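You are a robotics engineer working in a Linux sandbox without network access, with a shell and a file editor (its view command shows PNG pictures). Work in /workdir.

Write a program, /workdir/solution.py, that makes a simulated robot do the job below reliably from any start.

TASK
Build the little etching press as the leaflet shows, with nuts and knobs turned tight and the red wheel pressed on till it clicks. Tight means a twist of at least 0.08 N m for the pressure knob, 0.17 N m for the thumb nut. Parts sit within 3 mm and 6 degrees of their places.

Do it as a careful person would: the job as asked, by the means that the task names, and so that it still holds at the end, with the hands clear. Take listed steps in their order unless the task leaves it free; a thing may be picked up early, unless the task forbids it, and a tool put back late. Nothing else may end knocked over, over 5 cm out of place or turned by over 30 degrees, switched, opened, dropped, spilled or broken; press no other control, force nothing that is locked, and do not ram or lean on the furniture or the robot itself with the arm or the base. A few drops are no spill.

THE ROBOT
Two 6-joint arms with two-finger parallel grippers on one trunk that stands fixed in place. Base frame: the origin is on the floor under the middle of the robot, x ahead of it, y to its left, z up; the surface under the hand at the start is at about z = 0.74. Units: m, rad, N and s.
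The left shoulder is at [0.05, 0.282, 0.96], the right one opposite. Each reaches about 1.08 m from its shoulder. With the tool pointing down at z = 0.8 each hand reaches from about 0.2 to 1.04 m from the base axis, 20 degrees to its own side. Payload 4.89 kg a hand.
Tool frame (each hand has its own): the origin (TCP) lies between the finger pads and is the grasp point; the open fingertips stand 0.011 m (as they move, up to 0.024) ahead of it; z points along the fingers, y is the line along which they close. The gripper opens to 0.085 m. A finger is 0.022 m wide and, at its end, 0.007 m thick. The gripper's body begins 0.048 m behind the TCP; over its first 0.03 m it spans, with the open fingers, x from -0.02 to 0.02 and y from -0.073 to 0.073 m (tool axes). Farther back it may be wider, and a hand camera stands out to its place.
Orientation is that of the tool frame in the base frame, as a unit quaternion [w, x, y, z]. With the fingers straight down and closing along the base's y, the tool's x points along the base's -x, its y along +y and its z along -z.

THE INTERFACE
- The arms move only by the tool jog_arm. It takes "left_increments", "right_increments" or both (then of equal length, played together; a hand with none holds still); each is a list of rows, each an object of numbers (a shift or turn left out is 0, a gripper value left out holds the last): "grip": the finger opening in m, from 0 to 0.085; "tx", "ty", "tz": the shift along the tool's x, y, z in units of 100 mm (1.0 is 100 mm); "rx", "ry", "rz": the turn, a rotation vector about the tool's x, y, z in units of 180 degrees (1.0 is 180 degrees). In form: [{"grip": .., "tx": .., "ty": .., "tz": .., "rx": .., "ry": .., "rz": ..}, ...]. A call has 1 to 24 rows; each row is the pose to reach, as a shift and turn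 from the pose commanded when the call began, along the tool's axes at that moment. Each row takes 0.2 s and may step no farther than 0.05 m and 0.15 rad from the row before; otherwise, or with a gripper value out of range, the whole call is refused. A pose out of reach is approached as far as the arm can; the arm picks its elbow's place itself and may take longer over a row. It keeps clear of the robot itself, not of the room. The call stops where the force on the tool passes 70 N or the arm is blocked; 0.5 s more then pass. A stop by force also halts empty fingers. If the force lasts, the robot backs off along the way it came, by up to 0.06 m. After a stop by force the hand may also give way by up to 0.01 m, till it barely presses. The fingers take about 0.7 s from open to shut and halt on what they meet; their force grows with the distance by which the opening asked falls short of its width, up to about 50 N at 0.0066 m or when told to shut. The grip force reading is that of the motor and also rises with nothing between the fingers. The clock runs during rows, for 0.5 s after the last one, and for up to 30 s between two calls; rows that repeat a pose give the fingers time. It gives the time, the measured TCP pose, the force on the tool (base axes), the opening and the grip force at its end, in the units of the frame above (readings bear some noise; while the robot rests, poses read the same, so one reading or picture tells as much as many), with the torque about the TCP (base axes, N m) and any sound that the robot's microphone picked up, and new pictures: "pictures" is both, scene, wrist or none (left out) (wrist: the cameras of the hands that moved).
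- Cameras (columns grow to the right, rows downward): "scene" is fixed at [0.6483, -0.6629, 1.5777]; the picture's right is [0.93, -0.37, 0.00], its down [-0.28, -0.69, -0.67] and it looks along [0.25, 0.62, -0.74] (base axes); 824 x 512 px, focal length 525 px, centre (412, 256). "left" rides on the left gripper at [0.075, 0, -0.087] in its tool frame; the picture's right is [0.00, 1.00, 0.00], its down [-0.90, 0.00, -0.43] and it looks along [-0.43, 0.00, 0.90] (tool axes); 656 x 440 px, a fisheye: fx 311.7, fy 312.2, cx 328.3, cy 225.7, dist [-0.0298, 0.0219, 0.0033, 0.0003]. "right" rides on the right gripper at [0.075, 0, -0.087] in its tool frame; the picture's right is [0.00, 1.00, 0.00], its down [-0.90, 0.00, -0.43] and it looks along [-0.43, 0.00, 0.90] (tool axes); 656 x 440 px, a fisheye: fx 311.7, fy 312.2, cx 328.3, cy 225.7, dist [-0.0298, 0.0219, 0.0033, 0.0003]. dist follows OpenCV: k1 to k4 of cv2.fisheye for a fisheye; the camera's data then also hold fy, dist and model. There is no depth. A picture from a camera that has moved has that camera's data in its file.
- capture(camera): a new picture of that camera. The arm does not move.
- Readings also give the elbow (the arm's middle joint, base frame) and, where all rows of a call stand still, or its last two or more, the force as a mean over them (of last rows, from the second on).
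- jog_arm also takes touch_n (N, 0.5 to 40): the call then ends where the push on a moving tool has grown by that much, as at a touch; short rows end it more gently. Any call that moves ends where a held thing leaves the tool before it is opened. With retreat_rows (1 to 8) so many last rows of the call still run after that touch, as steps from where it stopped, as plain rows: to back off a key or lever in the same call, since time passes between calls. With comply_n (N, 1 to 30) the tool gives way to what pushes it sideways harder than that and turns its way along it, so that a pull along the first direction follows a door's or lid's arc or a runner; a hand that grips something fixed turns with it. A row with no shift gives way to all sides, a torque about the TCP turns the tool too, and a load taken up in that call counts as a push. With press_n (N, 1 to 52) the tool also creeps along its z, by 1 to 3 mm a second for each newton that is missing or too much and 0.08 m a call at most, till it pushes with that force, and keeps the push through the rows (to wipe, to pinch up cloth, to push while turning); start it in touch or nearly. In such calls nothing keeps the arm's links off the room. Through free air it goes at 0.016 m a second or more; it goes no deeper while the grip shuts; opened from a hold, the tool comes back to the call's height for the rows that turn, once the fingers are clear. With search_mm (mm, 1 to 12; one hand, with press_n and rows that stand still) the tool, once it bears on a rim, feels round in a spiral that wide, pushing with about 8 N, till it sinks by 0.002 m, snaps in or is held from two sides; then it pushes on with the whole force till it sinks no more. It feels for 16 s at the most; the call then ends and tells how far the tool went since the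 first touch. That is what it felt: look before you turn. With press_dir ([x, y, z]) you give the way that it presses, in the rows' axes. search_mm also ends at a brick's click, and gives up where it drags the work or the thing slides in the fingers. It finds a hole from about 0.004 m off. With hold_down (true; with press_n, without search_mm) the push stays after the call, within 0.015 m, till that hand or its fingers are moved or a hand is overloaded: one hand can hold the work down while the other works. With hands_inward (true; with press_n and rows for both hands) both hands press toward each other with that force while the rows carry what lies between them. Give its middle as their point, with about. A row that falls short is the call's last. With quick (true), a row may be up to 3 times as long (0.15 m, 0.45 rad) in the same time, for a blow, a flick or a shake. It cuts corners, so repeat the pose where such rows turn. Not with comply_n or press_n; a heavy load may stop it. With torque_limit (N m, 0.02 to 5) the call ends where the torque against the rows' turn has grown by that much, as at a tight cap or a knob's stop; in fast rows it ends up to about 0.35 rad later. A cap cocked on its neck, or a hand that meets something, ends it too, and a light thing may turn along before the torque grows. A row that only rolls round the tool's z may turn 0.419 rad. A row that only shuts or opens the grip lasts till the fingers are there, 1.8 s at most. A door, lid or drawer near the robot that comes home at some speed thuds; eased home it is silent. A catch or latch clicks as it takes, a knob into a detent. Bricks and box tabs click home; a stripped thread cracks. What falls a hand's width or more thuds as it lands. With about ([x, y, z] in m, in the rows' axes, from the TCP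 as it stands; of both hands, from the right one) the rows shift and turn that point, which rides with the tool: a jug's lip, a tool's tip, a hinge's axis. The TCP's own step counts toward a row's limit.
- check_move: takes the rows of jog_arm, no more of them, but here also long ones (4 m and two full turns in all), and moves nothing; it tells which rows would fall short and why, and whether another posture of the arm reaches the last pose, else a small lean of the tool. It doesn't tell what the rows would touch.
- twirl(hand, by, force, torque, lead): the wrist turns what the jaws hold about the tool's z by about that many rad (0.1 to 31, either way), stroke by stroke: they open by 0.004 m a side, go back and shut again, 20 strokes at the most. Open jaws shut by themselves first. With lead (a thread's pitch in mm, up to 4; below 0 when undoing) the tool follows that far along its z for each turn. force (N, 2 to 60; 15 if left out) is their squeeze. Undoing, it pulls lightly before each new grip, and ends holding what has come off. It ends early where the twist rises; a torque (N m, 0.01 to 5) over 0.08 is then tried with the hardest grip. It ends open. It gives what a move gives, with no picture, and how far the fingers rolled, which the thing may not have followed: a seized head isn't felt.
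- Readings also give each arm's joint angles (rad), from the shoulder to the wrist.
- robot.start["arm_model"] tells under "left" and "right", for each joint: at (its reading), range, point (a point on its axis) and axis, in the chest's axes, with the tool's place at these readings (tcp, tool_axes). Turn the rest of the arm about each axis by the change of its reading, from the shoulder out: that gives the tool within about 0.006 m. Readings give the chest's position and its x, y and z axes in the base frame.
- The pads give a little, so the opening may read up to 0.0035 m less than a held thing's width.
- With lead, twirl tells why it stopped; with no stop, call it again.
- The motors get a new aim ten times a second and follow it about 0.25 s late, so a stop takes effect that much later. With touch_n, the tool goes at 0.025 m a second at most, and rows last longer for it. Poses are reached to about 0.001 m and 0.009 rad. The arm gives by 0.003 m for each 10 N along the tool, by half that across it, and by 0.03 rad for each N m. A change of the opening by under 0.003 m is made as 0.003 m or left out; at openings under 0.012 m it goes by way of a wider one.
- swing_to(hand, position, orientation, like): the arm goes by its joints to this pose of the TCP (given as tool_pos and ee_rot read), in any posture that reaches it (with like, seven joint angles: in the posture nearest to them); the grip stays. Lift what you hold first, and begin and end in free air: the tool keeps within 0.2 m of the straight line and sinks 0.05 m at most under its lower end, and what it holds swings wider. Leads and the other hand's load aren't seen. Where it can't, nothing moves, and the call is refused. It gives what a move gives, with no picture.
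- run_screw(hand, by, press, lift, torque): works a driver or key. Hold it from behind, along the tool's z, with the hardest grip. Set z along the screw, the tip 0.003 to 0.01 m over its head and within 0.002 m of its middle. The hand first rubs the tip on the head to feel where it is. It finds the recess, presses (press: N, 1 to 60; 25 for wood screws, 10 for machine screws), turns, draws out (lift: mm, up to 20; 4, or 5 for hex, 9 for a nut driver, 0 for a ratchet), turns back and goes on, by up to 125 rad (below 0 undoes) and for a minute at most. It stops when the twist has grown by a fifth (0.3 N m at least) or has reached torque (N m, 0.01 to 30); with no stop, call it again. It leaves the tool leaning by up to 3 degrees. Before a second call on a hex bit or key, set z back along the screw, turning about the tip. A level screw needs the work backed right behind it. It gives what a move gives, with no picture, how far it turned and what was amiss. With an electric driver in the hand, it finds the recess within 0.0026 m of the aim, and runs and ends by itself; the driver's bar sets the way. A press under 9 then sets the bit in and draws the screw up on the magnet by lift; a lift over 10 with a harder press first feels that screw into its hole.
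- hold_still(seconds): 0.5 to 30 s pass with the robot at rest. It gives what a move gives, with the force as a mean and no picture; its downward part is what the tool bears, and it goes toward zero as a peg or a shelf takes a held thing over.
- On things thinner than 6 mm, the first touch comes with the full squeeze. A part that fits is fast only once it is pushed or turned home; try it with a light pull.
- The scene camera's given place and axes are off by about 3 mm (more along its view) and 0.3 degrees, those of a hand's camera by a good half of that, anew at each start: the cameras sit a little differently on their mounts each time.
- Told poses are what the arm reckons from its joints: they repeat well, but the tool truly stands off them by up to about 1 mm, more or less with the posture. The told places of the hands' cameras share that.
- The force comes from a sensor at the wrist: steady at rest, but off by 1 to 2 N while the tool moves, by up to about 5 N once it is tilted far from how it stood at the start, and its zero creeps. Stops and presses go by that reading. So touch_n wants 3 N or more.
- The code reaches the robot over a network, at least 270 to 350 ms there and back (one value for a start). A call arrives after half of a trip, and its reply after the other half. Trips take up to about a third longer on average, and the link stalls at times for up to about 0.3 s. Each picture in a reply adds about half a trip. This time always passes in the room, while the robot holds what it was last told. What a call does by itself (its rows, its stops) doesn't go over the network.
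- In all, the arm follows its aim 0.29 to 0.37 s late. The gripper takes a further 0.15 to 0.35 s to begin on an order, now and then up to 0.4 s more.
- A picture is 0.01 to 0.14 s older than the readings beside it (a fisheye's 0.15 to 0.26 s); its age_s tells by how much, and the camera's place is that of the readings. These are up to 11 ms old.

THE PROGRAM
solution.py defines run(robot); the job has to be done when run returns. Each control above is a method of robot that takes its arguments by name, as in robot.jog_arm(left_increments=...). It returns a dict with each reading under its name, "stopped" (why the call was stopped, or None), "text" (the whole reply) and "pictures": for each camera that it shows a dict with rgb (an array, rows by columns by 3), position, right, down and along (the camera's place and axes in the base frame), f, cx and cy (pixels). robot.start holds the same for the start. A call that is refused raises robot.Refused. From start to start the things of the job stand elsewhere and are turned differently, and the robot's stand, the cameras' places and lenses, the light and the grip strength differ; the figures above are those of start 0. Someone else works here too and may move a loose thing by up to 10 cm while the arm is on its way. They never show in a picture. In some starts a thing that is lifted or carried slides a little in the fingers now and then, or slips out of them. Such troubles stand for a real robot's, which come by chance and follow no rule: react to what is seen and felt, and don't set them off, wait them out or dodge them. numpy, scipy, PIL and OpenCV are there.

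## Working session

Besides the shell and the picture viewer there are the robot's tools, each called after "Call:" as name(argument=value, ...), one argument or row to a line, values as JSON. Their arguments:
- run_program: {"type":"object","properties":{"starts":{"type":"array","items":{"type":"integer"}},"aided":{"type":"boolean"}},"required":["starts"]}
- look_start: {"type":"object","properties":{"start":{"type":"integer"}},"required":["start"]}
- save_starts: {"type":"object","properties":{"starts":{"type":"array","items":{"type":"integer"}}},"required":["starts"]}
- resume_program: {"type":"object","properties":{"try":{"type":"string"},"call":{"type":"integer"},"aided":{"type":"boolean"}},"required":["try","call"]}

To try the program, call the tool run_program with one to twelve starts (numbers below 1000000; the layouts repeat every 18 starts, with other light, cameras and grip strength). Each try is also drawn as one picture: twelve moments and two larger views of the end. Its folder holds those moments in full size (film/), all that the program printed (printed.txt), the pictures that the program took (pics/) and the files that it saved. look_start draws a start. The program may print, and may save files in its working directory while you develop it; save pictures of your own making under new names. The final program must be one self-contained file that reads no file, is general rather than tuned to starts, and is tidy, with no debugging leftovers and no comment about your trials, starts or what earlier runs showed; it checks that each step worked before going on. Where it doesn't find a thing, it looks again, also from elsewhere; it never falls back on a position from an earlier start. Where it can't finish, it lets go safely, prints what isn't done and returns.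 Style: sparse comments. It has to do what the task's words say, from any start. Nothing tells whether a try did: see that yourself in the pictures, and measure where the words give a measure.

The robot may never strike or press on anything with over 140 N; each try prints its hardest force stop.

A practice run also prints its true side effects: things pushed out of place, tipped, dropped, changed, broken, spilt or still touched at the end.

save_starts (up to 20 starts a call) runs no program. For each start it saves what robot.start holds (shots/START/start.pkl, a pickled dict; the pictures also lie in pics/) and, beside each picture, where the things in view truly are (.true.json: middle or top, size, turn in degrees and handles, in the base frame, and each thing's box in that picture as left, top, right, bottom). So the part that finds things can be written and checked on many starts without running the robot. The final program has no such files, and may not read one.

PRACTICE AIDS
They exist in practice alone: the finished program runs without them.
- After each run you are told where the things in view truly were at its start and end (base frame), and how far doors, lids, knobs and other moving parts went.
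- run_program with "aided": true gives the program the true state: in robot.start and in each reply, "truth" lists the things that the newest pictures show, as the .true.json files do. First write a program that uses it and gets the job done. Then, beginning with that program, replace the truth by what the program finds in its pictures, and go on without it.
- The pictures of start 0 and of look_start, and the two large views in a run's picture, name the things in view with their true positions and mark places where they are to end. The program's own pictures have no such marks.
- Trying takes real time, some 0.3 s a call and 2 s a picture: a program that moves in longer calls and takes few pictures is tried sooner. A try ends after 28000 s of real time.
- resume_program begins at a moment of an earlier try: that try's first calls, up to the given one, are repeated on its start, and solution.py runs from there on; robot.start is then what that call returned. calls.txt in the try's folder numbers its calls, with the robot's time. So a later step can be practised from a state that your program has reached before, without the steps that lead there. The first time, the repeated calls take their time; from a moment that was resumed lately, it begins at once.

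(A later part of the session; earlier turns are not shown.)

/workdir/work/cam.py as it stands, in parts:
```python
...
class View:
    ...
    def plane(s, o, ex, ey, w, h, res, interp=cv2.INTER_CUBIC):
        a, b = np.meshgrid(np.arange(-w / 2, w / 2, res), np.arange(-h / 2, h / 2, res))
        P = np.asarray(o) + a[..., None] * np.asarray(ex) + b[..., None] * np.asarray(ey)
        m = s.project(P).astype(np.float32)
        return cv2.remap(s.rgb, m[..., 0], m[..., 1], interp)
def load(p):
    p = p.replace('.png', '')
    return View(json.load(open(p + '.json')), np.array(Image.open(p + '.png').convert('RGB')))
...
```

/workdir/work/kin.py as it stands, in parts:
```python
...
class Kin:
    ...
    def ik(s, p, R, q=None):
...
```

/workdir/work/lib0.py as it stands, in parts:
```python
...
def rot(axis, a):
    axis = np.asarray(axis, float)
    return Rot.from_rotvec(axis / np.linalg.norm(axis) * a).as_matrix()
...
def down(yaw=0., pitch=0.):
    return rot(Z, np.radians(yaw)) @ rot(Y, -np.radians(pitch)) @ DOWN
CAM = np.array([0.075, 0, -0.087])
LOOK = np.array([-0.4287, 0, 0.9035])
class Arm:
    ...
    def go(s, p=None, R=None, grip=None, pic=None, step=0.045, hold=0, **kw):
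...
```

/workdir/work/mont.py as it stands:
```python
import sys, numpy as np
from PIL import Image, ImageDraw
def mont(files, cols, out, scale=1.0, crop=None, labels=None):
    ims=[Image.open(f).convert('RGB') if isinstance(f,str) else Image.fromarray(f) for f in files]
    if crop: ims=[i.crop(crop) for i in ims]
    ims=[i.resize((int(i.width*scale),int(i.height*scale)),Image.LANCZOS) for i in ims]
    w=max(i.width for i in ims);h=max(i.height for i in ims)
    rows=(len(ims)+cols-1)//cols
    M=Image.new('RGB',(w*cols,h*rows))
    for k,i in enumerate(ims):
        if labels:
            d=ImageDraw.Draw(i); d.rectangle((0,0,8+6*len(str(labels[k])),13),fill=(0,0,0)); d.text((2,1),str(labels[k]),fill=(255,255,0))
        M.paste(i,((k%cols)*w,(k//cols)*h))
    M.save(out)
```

View /workdir/work/m.png

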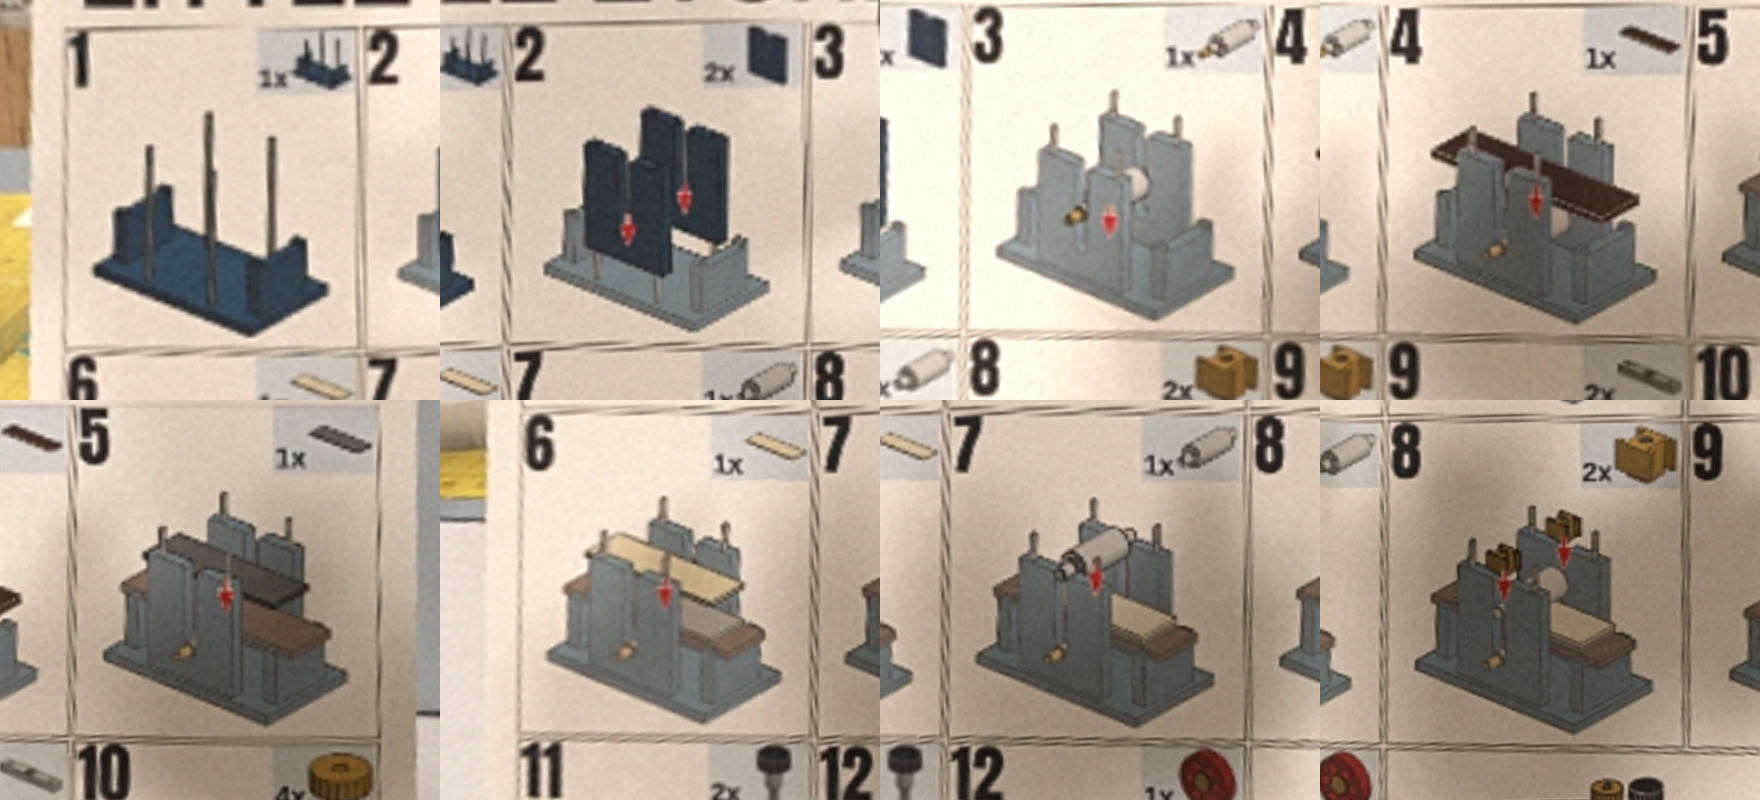

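View /workdir/work/m2.png

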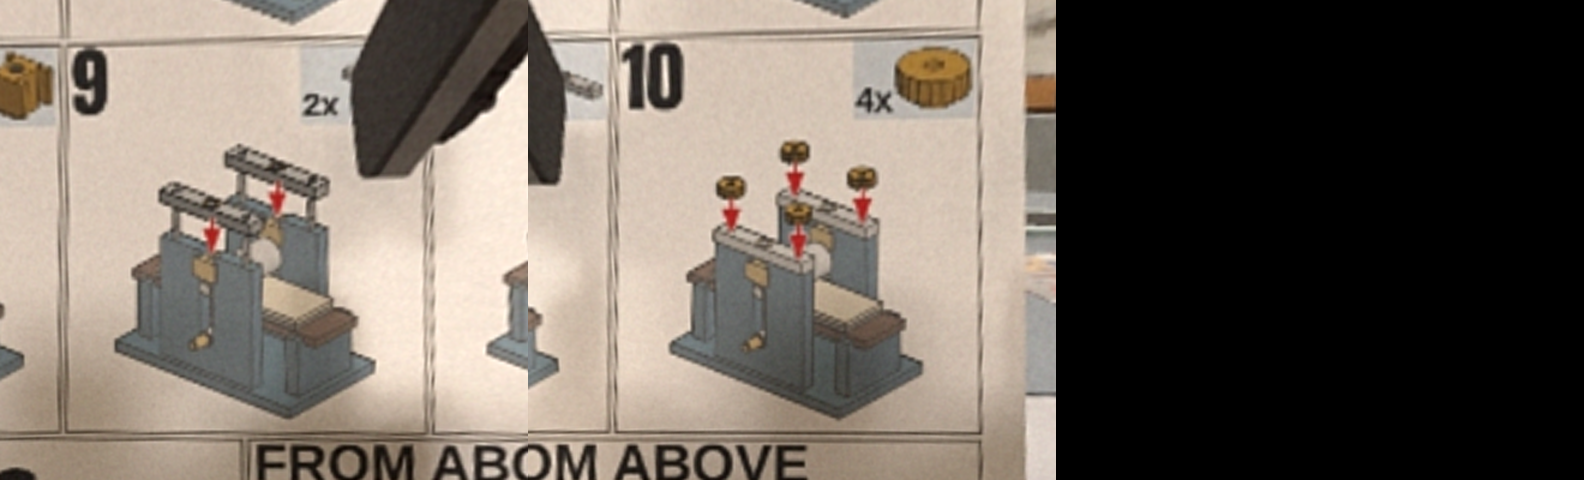

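```bash
cd /workdir; python3 - <<'E'
import sys,glob; sys.path.insert(0,'/workdir/work')
from cam import *; from mont import mont
fs=sorted(glob.glob('runs/003_start0/pics/*_right.png'))[1:]
o=np.array([1.022,0.016,0.75]); ex=np.array([1.043,-0.39,0.746])-o; ey=np.array([1.19,-0.386,1.007])-np.array([1.043,-0.39,0.746])
vs=[load(f) for f in fs][::-1]
ims=[]
for (u,v),w in zip([(u,0.16) for u in (0.11,0.33,0.58,0.85)],vs):
    c=o+ex*u+ey*v
    ims.append(w.plane(c,ex/np.linalg.norm(ex),-ey/np.linalg.norm(ey),0.11,0.1,0.00025))
mont(ims,4,'work/m.png')
E
```

```text
(no output)
```

View /workdir/work/m.png

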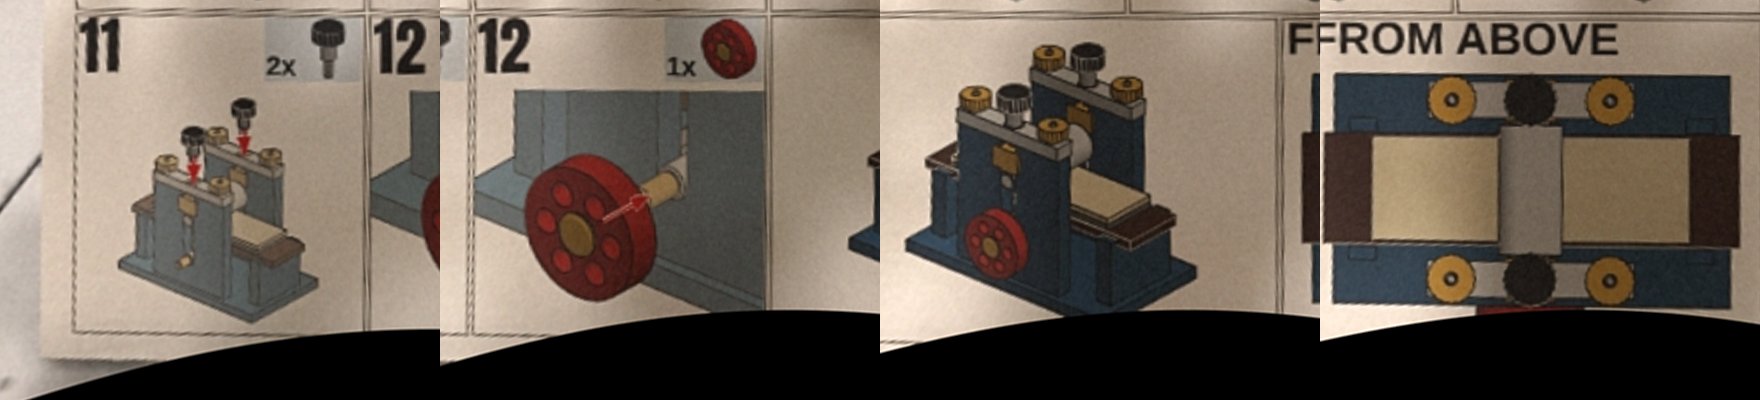

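```bash
cd /workdir
cat work/lib0.py work/kin.py > solution.py; cat >> solution.py <<'E'

def run(robot):
    L, A = Arm(robot, 'left'), Arm(robot, 'right')
    KK = {'right': Kin(robot.start, 'right'), 'left': Kin(robot.start, 'left')}
    def look(H, target, dist, yaw, pitch, up=0.98, off=10):
        R = down(yaw, pitch)
        d = rot(R[:, 1], -np.radians(off)) @ R @ LOOK
        if d @ R[:, 0] < (R @ LOOK) @ R[:, 0]: d = rot(R[:, 1], np.radians(off)) @ R @ LOOK
        p = np.array(target) - d * dist - R @ CAM
        q, e = KK[H.name].ik(p, R, H.q[[0, 1, 3, 4, 5, 6]])
        if e > 1e-4 or q[2] < 0.15:
            print('skip', target, yaw, pitch, np.round(p, 3)); return
        if up:
            H.go([H.cp[0] - 0.04, H.cp[1], max(up, H.cp[2])])
            H.go([p[0] - 0.04, p[1], max(up, p[2])], R)
        H.go(p, R, pic='wrist', hold=1)
        print('look', H.name, target, yaw, pitch, np.round(p, 3), np.round(H.p - p, 4))
    look(A, [0.93, -0.255, 0.775], 0.15, 0, 35)
    look(A, [0.92, -0.255, 0.775], 0.15, 0, 0, 0)
    look(A, [0.90, -0.145, 0.77], 0.15, 0, 0, 0)
    look(A, [0.88, -0.145, 0.77], 0.15, 0, 40, 0)
    look(A, [0.92, -0.255, 0.775], 0.16, 70, 35)
    look(A, [0.92, -0.255, 0.775], 0.16, 130, 10, 0)
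    look(A, [0.90, -0.12, 0.77], 0.16, 80, 25, 0)
    look(A, [0.745, -0.048, 0.76], 0.13, 46, 40)
    look(A, [0.745, -0.048, 0.76], 0.13, -44, 40, 0)
    look(A, [0.745, -0.048, 0.76], 0.14, 0, -15, 0.9)
    look(A, [0.67, -0.113, 0.755], 0.13, 0, 40, 0.9)
    look(A, [0.69, -0.23, 0.77], 0.13, 0, 40, 0.9)
    look(A, [0.645, -0.29, 0.755], 0.13, 90, 35, 0.9)
    look(A, [0.645, -0.29, 0.755], 0.14, 90, -15, 0.9)
    look(A, [0.818, -0.132, 0.755], 0.14, 0, 35, 0.9)
    look(A, [0.818, -0.132, 0.755], 0.14, 0, -10, 0.9)
    A.go([0.7, -0.2, 1.05], down())
    A.go([0.6, -0.4, 1.05], down())
    look(L, [0.80, 0.06, 0.80], 0.22, 0, 50, 1.0)
    look(L, [0.80, 0.06, 0.89], 0.15, 0, 40, 1.0)
    look(L, [0.845, 0.06, 0.89], 0.17, 0, 0, 1.0)
    look(L, [0.845, 0.10, 0.79], 0.24, -70, 10, 1.0)
    look(L, [0.95, 0.33, 0.81], 0.2, 0, 55, 1.0)
    look(L, [0.95, 0.395, 0.86], 0.15, 0, 5, 1.0)
    look(L, [0.95, 0.42, 0.81], 0.18, -70, 30, 1.0)
    look(L, [0.78, 0.40, 0.755], 0.16, -90, 45, 1.0)
    look(L, [0.69, 0.33, 0.755], 0.16, 0, 48, 1.0)
E
```

```text
(no output)
```

Call:
run_program(
  starts=[0],
)

```text
start 0: the program ran to its end; ended at 136 s after 61 calls; force stops 0; side effects: none; picture: runs/004_start0/film.png
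truly, at the start (base frame, m): drive roller middle [0.906, -0.111, 0.765], turned -90.0 degrees; top roller middle [0.915, -0.181, 0.765], turned -90.0 degrees; press bed middle [0.867, 0.33, 0.761], turned -90.0 degrees; grey press felt middle [0.778, 0.33, 0.759], turned -90.0 degrees; cream press felt middle [0.693, 0.33, 0.759], turned -90.0 degrees; side frame middle [0.95, 0.395, 0.809], turned -90.0 degrees; bearing block middle [0.745, -0.048, 0.76], turned 136.0 degrees; bridge bar middle [0.818, -0.132, 0.755], turned 93.0 degrees; side frame middle [0.95, 0.26, 0.809], turned -90.0 degrees; bearing block middle [0.707, 0.101, 0.76], turned 94.0 degrees; bridge bar middle [0.782, -0.307, 0.755], turned 95.0 degrees; thumb nut middle [0.631, 0.046, 0.749], turned -87.0 degrees; thumb nut middle [0.67, -0.113, 0.755], turned 125.0 degrees; thumb nut middle [0.749, -0.224, 0.755], turned -90.0 degrees; thumb nut middle [0.843, -0.231, 0.755], turned -8.0 degrees; pressure knob middle [0.69, -0.23, 0.774], turned -90.0 degrees
truly, at the end (base frame, m): drive roller middle [0.906, -0.111, 0.765], turned -90.0 degrees; top roller middle [0.915, -0.181, 0.765], turned -90.0 degrees; press bed middle [0.867, 0.33, 0.761], turned -90.0 degrees; grey press felt middle [0.778, 0.33, 0.759], turned -90.0 degrees; cream press felt middle [0.693, 0.33, 0.759], turned -90.0 degrees; side frame middle [0.95, 0.395, 0.809], turned -90.0 degrees; bearing block middle [0.745, -0.048, 0.76], turned 136.0 degrees; bridge bar middle [0.818, -0.132, 0.755], turned 93.0 degrees; side frame middle [0.95, 0.26, 0.809], turned -90.0 degrees; bearing block middle [0.707, 0.101, 0.76], turned 94.0 degrees; bridge bar middle [0.782, -0.307, 0.755], turned 95.0 degrees; thumb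 nut middle [0.631, 0.046, 0.749], turned -87.0 degrees; thumb nut middle [0.67, -0.113, 0.755], turned 125.0 degrees; thumb nut middle [0.749, -0.224, 0.755], turned -90.0 degrees; thumb nut middle [0.843, -0.231, 0.755], turned -8.0 degrees; pressure knob middle [0.69, -0.23, 0.774], turned -95.0 degrees
look right [0.93, -0.255, 0.775] 0 35 [ 0.926 -0.255  0.842] [-0.0001  0.0005 -0.0001]
look right [0.92, -0.255, 0.775] 0 0 [ 0.955 -0.255  0.833] [-0.0009  0.0002 -0.0003]
skip [0.9, -0.145, 0.77] 0 0 [ 0.935 -0.145  0.828]
look right [0.88, -0.145, 0.77] 0 40 [ 0.87  -0.145  0.837] [0.0002 0.     0.0001]
look right [0.92, -0.255, 0.775] 70 35 [ 0.916 -0.266  0.849] [-0.      0.0003  0.    ]
look right [0.92, -0.255, 0.775] 130 10 [ 0.907 -0.239  0.847] [ 0.0004  0.0004 -0.0004]
look right [0.9, -0.12, 0.77] 80 25 [ 0.9   -0.119  0.845] [-0.0001 -0.0004  0.0002]
look right [0.745, -0.048, 0.76] 46 40 [ 0.749 -0.043  0.815] [ 0.0003 -0.0002 -0.0002]
look right [0.745, -0.048, 0.76] -44 40 [ 0.75  -0.052  0.815] [-0.0008 -0.0003 -0.    ]
look right [0.745, -0.048, 0.76] 0 -15 [ 0.794 -0.048  0.797] [-0.0024 -0.0014  0.0053]
look right [0.67, -0.113, 0.755] 0 40 [ 0.676 -0.113  0.81 ] [-0.0001 -0.0001 -0.0001]
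look right [0.69, -0.23, 0.77] 0 40 [ 0.696 -0.23   0.825] [-0.0004 -0.0004 -0.0001]
look right [0.645, -0.29, 0.755] 90 35 [ 0.645 -0.279  0.81 ] [ 0.0003  0.0002 -0.0006]
look right [0.645, -0.29, 0.755] 90 -15 [ 0.645 -0.241  0.792] [ 0.0045 -0.0002  0.0115]
look right [0.818, -0.132, 0.755] 0 35 [ 0.821 -0.132  0.816] [ 0.     -0.0001 -0.    ]
look right [0.818, -0.132, 0.755] 0 -10 [ 0.864 -0.132  0.796] [-0.      0.      0.0001]
look left [0.8, 0.06, 0.8] 0 50 [0.715 0.06  0.893] [ 0.0001 -0.0001  0.0001]
look left [0.8, 0.06, 0.89] 0 40 [0.79  0.06  0.957] [-0.0003  0.0002  0.    ]
skip [0.845, 0.06, 0.89] 0 0 [0.875 0.06  0.967]
look left [0.845, 0.1, 0.79] -70 10 [0.84  0.113 0.934] [ 0.0002  0.0001 -0.0005]
look left [0.95, 0.33, 0.81] 0 55 [0.876 0.33  0.889] [-0.0001 -0.0001 -0.0004]
look left [0.95, 0.395, 0.86] 0 5 [0.98  0.395 0.92 ] [-0.0002 -0.0001 -0.0005]
look left [0.95, 0.42, 0.81] -70 30 [0.943 0.438 0.899] [ 0.     -0.0005 -0.0008]
look left [0.78, 0.4, 0.755] -90 45 [0.78  0.425 0.826] [-0.0001  0.0002  0.0005]
look left [0.69, 0.33, 0.755] 0 48 [0.662 0.33  0.824] [-0.0005 -0.0004  0.0002]
```

```bash
cd /workdir; ls runs/004_start0/pics/*.png | xargs -n1 basename | tr '\n' ' '; python3 - <<'E'
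import sys,glob,os; sys.path.insert(0,'/workdir/work')
from cam import *; from mont import mont
fs=sorted(glob.glob('runs/004_start0/pics/*_right.png'))[1:]
mont(fs[:6],3,'work/m.png',1.7,crop=(160,20,500,310),labels=[os.path.basename(f) for f in fs[:6]])
mont(fs[6:],3,'work/m2.png',1.9,crop=(178,70,478,280),labels=[os.path.basename(f) for f in fs[6:]])
E
```

```text
000_left.png 000_right.png 000_scene.png 003_right.png 005_right.png 006_right.png 010_right.png 011_right.png 013_right.png 017_right.png 018_right.png 022_right.png 026_right.png 030_right.png 034_right.png 038_right.png 043_right.png 047_right.png 053_left.png 057_left.png 061_left.png 065_left.png 069_left.png 073_left.png 077_left.png 081_left.png 
```

View /workdir/work/m.png

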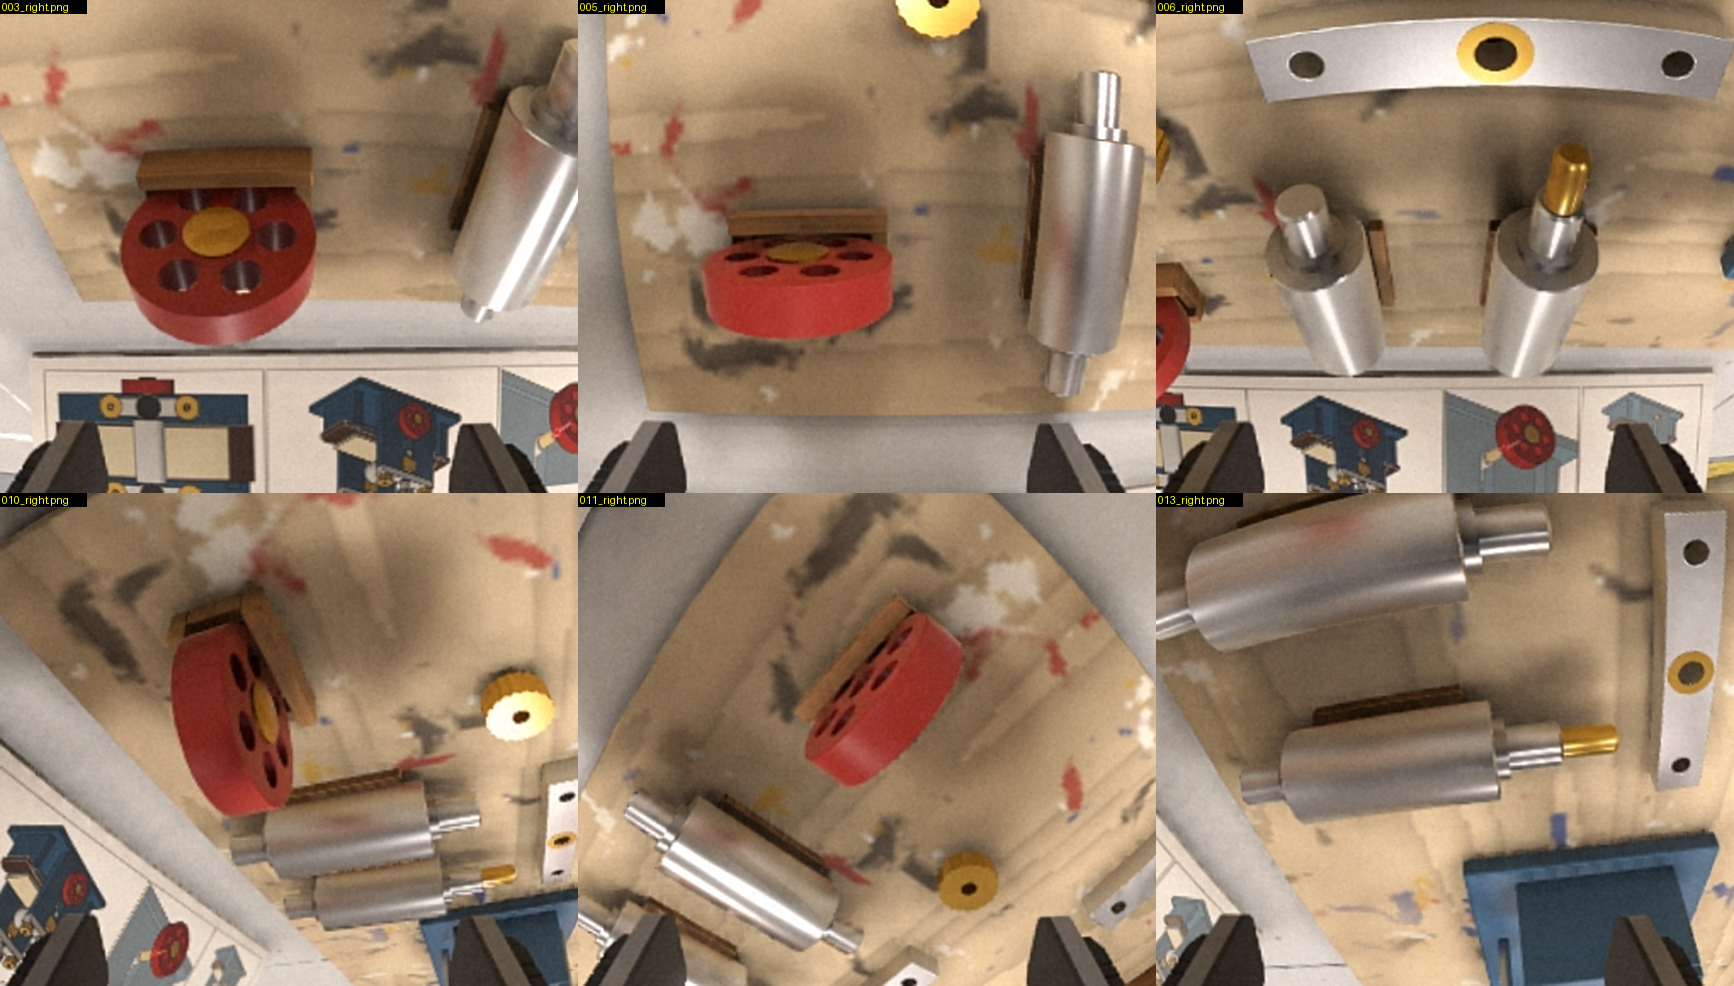

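View /workdir/work/m2.png

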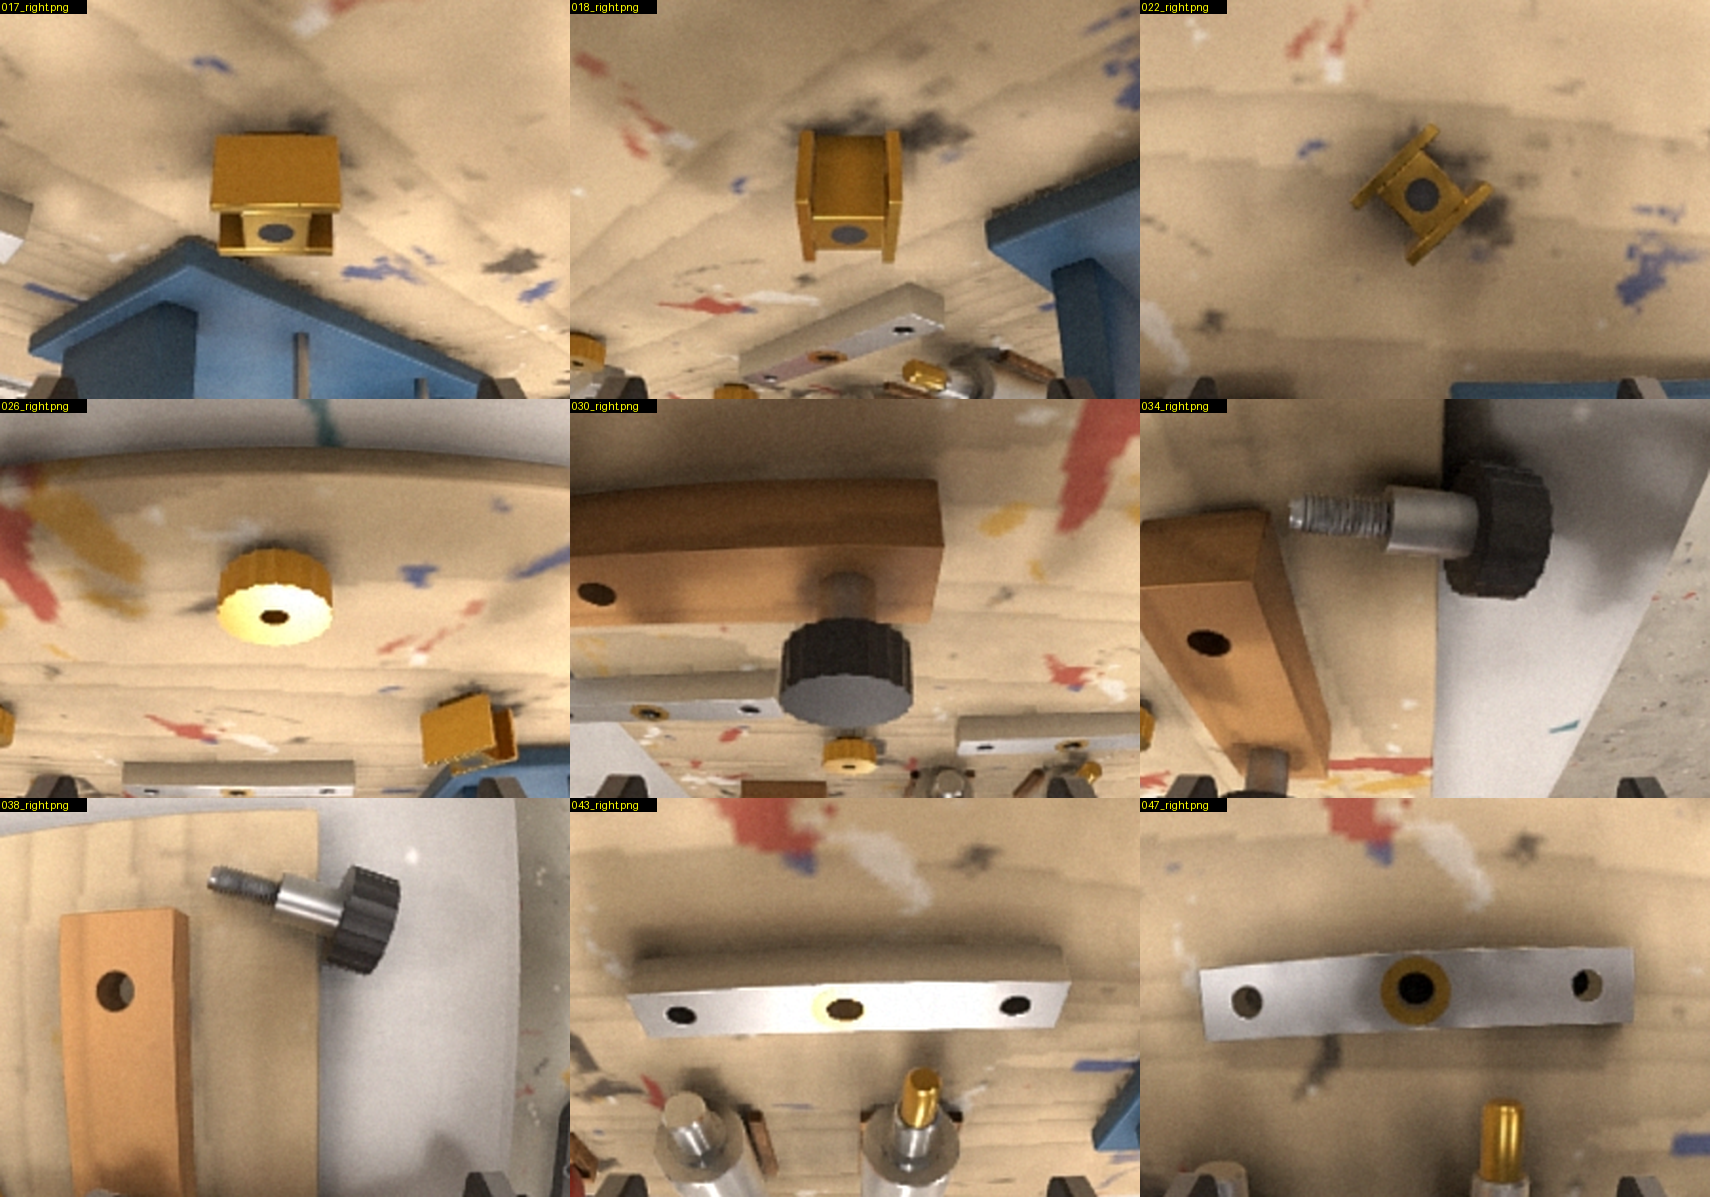

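```bash
cd /workdir; python3 - <<'E'
import sys,glob,os; sys.path.insert(0,'/workdir/work')
from cam import *; from mont import mont
fs=sorted(glob.glob('runs/004_start0/pics/*_left.png'))[1:]
mont(fs,3,'work/m.png',1.25,crop=(100,0,556,340),labels=[os.path.basename(f) for f in fs])
E
```

```text
(no output)
```

View /workdir/work/m.png

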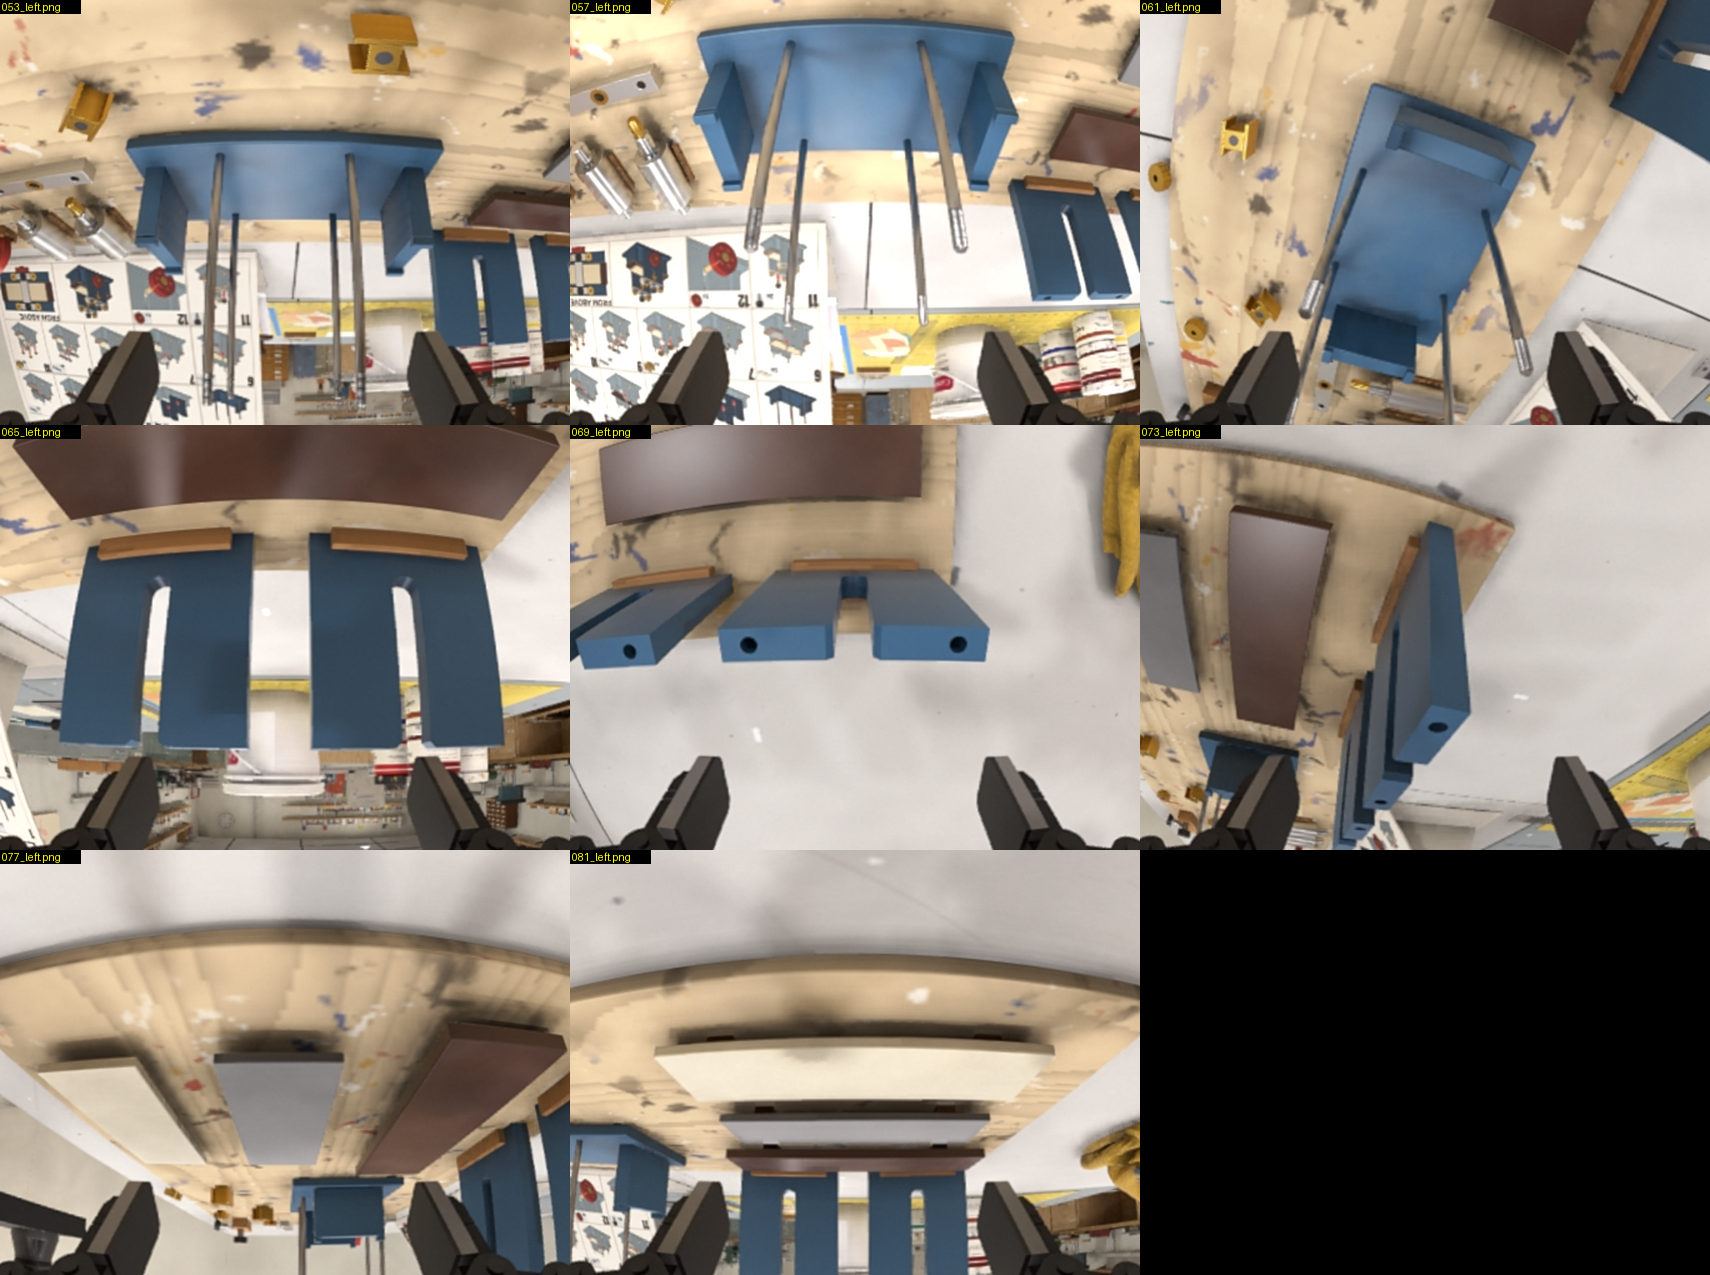

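```bash
cd /workdir
cat work/lib0.py work/kin.py > solution.py; cat >> solution.py <<'E'

def run(robot):
    L, A = Arm(robot, 'left'), Arm(robot, 'right')
    A.go([0.55, -0.12, 1.0], down(0, 0))
    R = down(-90, 65)
    L.go(np.array([0.55, 0.19, 1.05]) - R @ CAM, R, pic='both', hold=1)
    print(L.r['text'])
    A.go(None, down(90, 0)); robot.capture(camera='left')
    for g in (0.07, 0.056, 0.04, 0.026, 0.014, 0.0):
        A.go(grip=g, hold=2, pic='wrist'); print(g, A.w, A.g); robot.capture(camera='left')
    A.go(None, down(0, 0)); robot.capture(camera='left')
    A.go(None, down(-90, 0)); robot.capture(camera='left')
    A.go([0.55, -0.12, 0.92], down(0, 0), grip=0.085); robot.capture(camera='left')
    print(A.r['text'])
E
```

```text
(no output)
```

Call:
run_program(
  starts=[0],
)

```text
start 0: the program ran to its end; ended at 40 s after 22 calls; force stops 0; side effects: none; picture: runs/005_start0/film.png
truly, at the start (base frame, m): drive roller middle [0.906, -0.111, 0.765], turned -90.0 degrees; top roller middle [0.915, -0.181, 0.765], turned -90.0 degrees; press bed middle [0.867, 0.33, 0.761], turned -90.0 degrees; grey press felt middle [0.778, 0.33, 0.759], turned -90.0 degrees; cream press felt middle [0.693, 0.33, 0.759], turned -90.0 degrees; side frame middle [0.95, 0.395, 0.809], turned -90.0 degrees; bearing block middle [0.745, -0.048, 0.76], turned 136.0 degrees; bridge bar middle [0.818, -0.132, 0.755], turned 93.0 degrees; side frame middle [0.95, 0.26, 0.809], turned -90.0 degrees; bearing block middle [0.707, 0.101, 0.76], turned 94.0 degrees; bridge bar middle [0.782, -0.307, 0.755], turned 95.0 degrees; thumb nut middle [0.631, 0.046, 0.749], turned -87.0 degrees; thumb nut middle [0.67, -0.113, 0.755], turned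 125.0 degrees; thumb nut middle [0.749, -0.224, 0.755], turned -90.0 degrees; thumb nut middle [0.843, -0.231, 0.755], turned -8.0 degrees; pressure knob middle [0.69, -0.23, 0.774], turned -90.0 degrees
truly, at the end (base frame, m): drive roller middle [0.906, -0.111, 0.765], turned -90.0 degrees; top roller middle [0.915, -0.181, 0.765], turned -90.0 degrees; press bed middle [0.867, 0.33, 0.761], turned -90.0 degrees; grey press felt middle [0.778, 0.33, 0.759], turned -90.0 degrees; cream press felt middle [0.693, 0.33, 0.759], turned -90.0 degrees; side frame middle [0.95, 0.395, 0.809], turned -90.0 degrees; bearing block middle [0.745, -0.048, 0.76], turned 136.0 degrees; bridge bar middle [0.818, -0.132, 0.755], turned 93.0 degrees; side frame middle [0.95, 0.26, 0.809], turned -90.0 degrees; bearing block middle [0.707, 0.101, 0.76], turned 94.0 degrees; bridge bar middle [0.782, -0.307, 0.755], turned 95.0 degrees; thumb nut middle [0.631, 0.046, 0.749], turned -87.0 degrees; thumb nut middle [0.67, -0.113, 0.755], turned 125.0 degrees; thumb nut middle [0.749, -0.224, 0.755], turned -90.0 degrees; thumb nut middle [0.843, -0.231, 0.755], turned -8.0 degrees; pressure knob middle [0.69, -0.23, 0.774], turned -90.0 degrees
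time_s: 5.8
left_tool_pos: [0.5502, 0.0792, 1.0816]
left_ee_rot: [0.381, 0.595, 0.597, -0.38]
left_wrist_force: [0.9, 2.9, 2.5]
left_wrist_torque: [0.15, 0.08, -0.12]
left_width: 0.0853
left_finger_force: 0.0
left_joint angles: [-0.026, 0.108, 0.0, 1.981, 2.039, 0.436, -1.625]
left_elbow: [0.1059, 0.4142, 1.3831]
right_tool_pos: [0.55, -0.1197, 0.9999]
right_ee_rot: [0.0, 0.001, 1.0, 0.0]
right_wrist_force: [-0.5, -0.3, -0.3]
right_wrist_torque: [0.05, -0.09, 0.01]
right_width: 0.0853
right_finger_force: 0.1
right_joint angles: [0.314, 0.215, 0.0, 1.703, 1.918, 1.571, 0.316]
right_elbow: [0.1438, -0.385, 1.3751]
left joints allow a turn about the tool's z of: [1.396, -4.712]
chest position: [0.0001, -0.0001, 0.9601]
chest axes: [[1.0, 0.0, 0.0], [0.0, 1.0, 0.0], [0.0, 0.0, 1.0]]
0.07 0.0705 0.0
0.056 0.0564 0.0
0.04 0.0403 0.1
0.026 0.0265 0.1
0.014 0.0143 0.1
0.0 0.0 37.7
time_s: 38.8
left_tool_pos: [0.5503, 0.0793, 1.0815]
left_ee_rot: [0.38, 0.595, 0.598, -0.38]
left_wrist_force: [0.9, 2.8, 2.3]
left_wrist_torque: [0.14, 0.09, -0.13]
left_width: 0.0853
left_finger_force: 0.0
left_joint angles: [-0.026, 0.108, 0.0, 1.981, 2.039, 0.436, -1.623]
left_elbow: [0.1059, 0.4142, 1.3831]
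right_tool_pos: [0.5498, -0.12, 0.9204]
right_ee_rot: [-0.001, 0.0, 1.0, -0.002]
right_wrist_force: [-0.1, 0.4, -0.1]
right_wrist_torque: [-0.06, -0.02, 0.0]
right_width: 0.0848
right_finger_force: 0.1
right_joint angles: [0.314, 0.297, 0.0, 1.82, 2.115, 1.573, 0.316]
right_elbow: [0.1761, -0.375, 1.3659]
right joints allow a turn about the tool's z of: [2.618, -3.316]
chest position: [0.0001, -0.0001, 0.9601]
chest axes: [[1.0, 0.0, 0.0], [0.0, 1.0, 0.0], [0.0, 0.0, 1.0]]
```

```bash
cd /workdir; ls runs/005_start0/pics/*.png | xargs -n1 basename | tr '\n' ' '; cat >> work/cam.py <<'E'
def grid(v, o, ex, ey, x0, x1, y0, y1, res, step=0.02, gain=1.0):
    o=np.asarray(o,float); ex=np.asarray(ex,float); ey=np.asarray(ey,float)
    im=v.plane(o+ex*(x0+x1)/2+ey*(y0+y1)/2, ex, -ey, x1-x0, y1-y0, res)
    im=(255*(im/255.)**(1/gain)).astype(np.uint8); ov=im.copy()
    for x in np.arange(np.ceil(x0/step)*step,x1,step):
        u=int(round((x-x0)/res)); cv2.line(ov,(u,0),(u,im.shape[0]),(0,255,255),1); cv2.putText(im,'%d'%round(x*1000),(u+1,im.shape[0]-3),0,0.35,(255,0,0),1)
    for y in np.arange(np.ceil(y0/step)*step,y1,step):
        u=int(round((y1-y)/res)); cv2.line(ov,(0,u),(im.shape[1],u),(0,255,255),1); cv2.putText(im,'%d'%round(y*1000),(1,u-1),0,0.35,(255,0,0),1)
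    return cv2.addWeighted(im,0.78,ov,0.22,0)
E
python3 - <<'E'
import sys,glob,os; sys.path.insert(0,'/workdir/work')
from cam import *; from mont import mont
fs=sorted(glob.glob('runs/005_start0/pics/*_left.png'))[1:]
print(fs)
o=[0.55,-0.12,1.0]
ims=[grid(load(fs[i]),o,[1,0,0],[0,0,1],-0.13,0.11,-0.04,0.28,0.0005,gain=1.8) for i in (8,1,5)]
mont(ims,3,'work/m.png',1.15)
E
```

```text
000_left.png 000_right.png 000_scene.png 002_left.png 002_scene.png 004_left.png 005_right.png 007_left.png 008_right.png 009_left.png 010_right.png 012_left.png 013_right.png 014_left.png 015_right.png 017_left.png 018_right.png 019_left.png 022_left.png 024_left.png 027_left.png ['runs/005_start0/pics/002_left.png', 'runs/005_start0/pics/004_left.png', 'runs/005_start0/pics/007_left.png', 'runs/005_start0/pics/009_left.png', 'runs/005_start0/pics/012_left.png', 'runs/005_start0/pics/014_left.png', 'runs/005_start0/pics/017_left.png', 'runs/005_start0/pics/019_left.png', 'runs/005_start0/pics/022_left.png', 'runs/005_start0/pics/024_left.png', 'runs/005_start0/pics/027_left.png']
```

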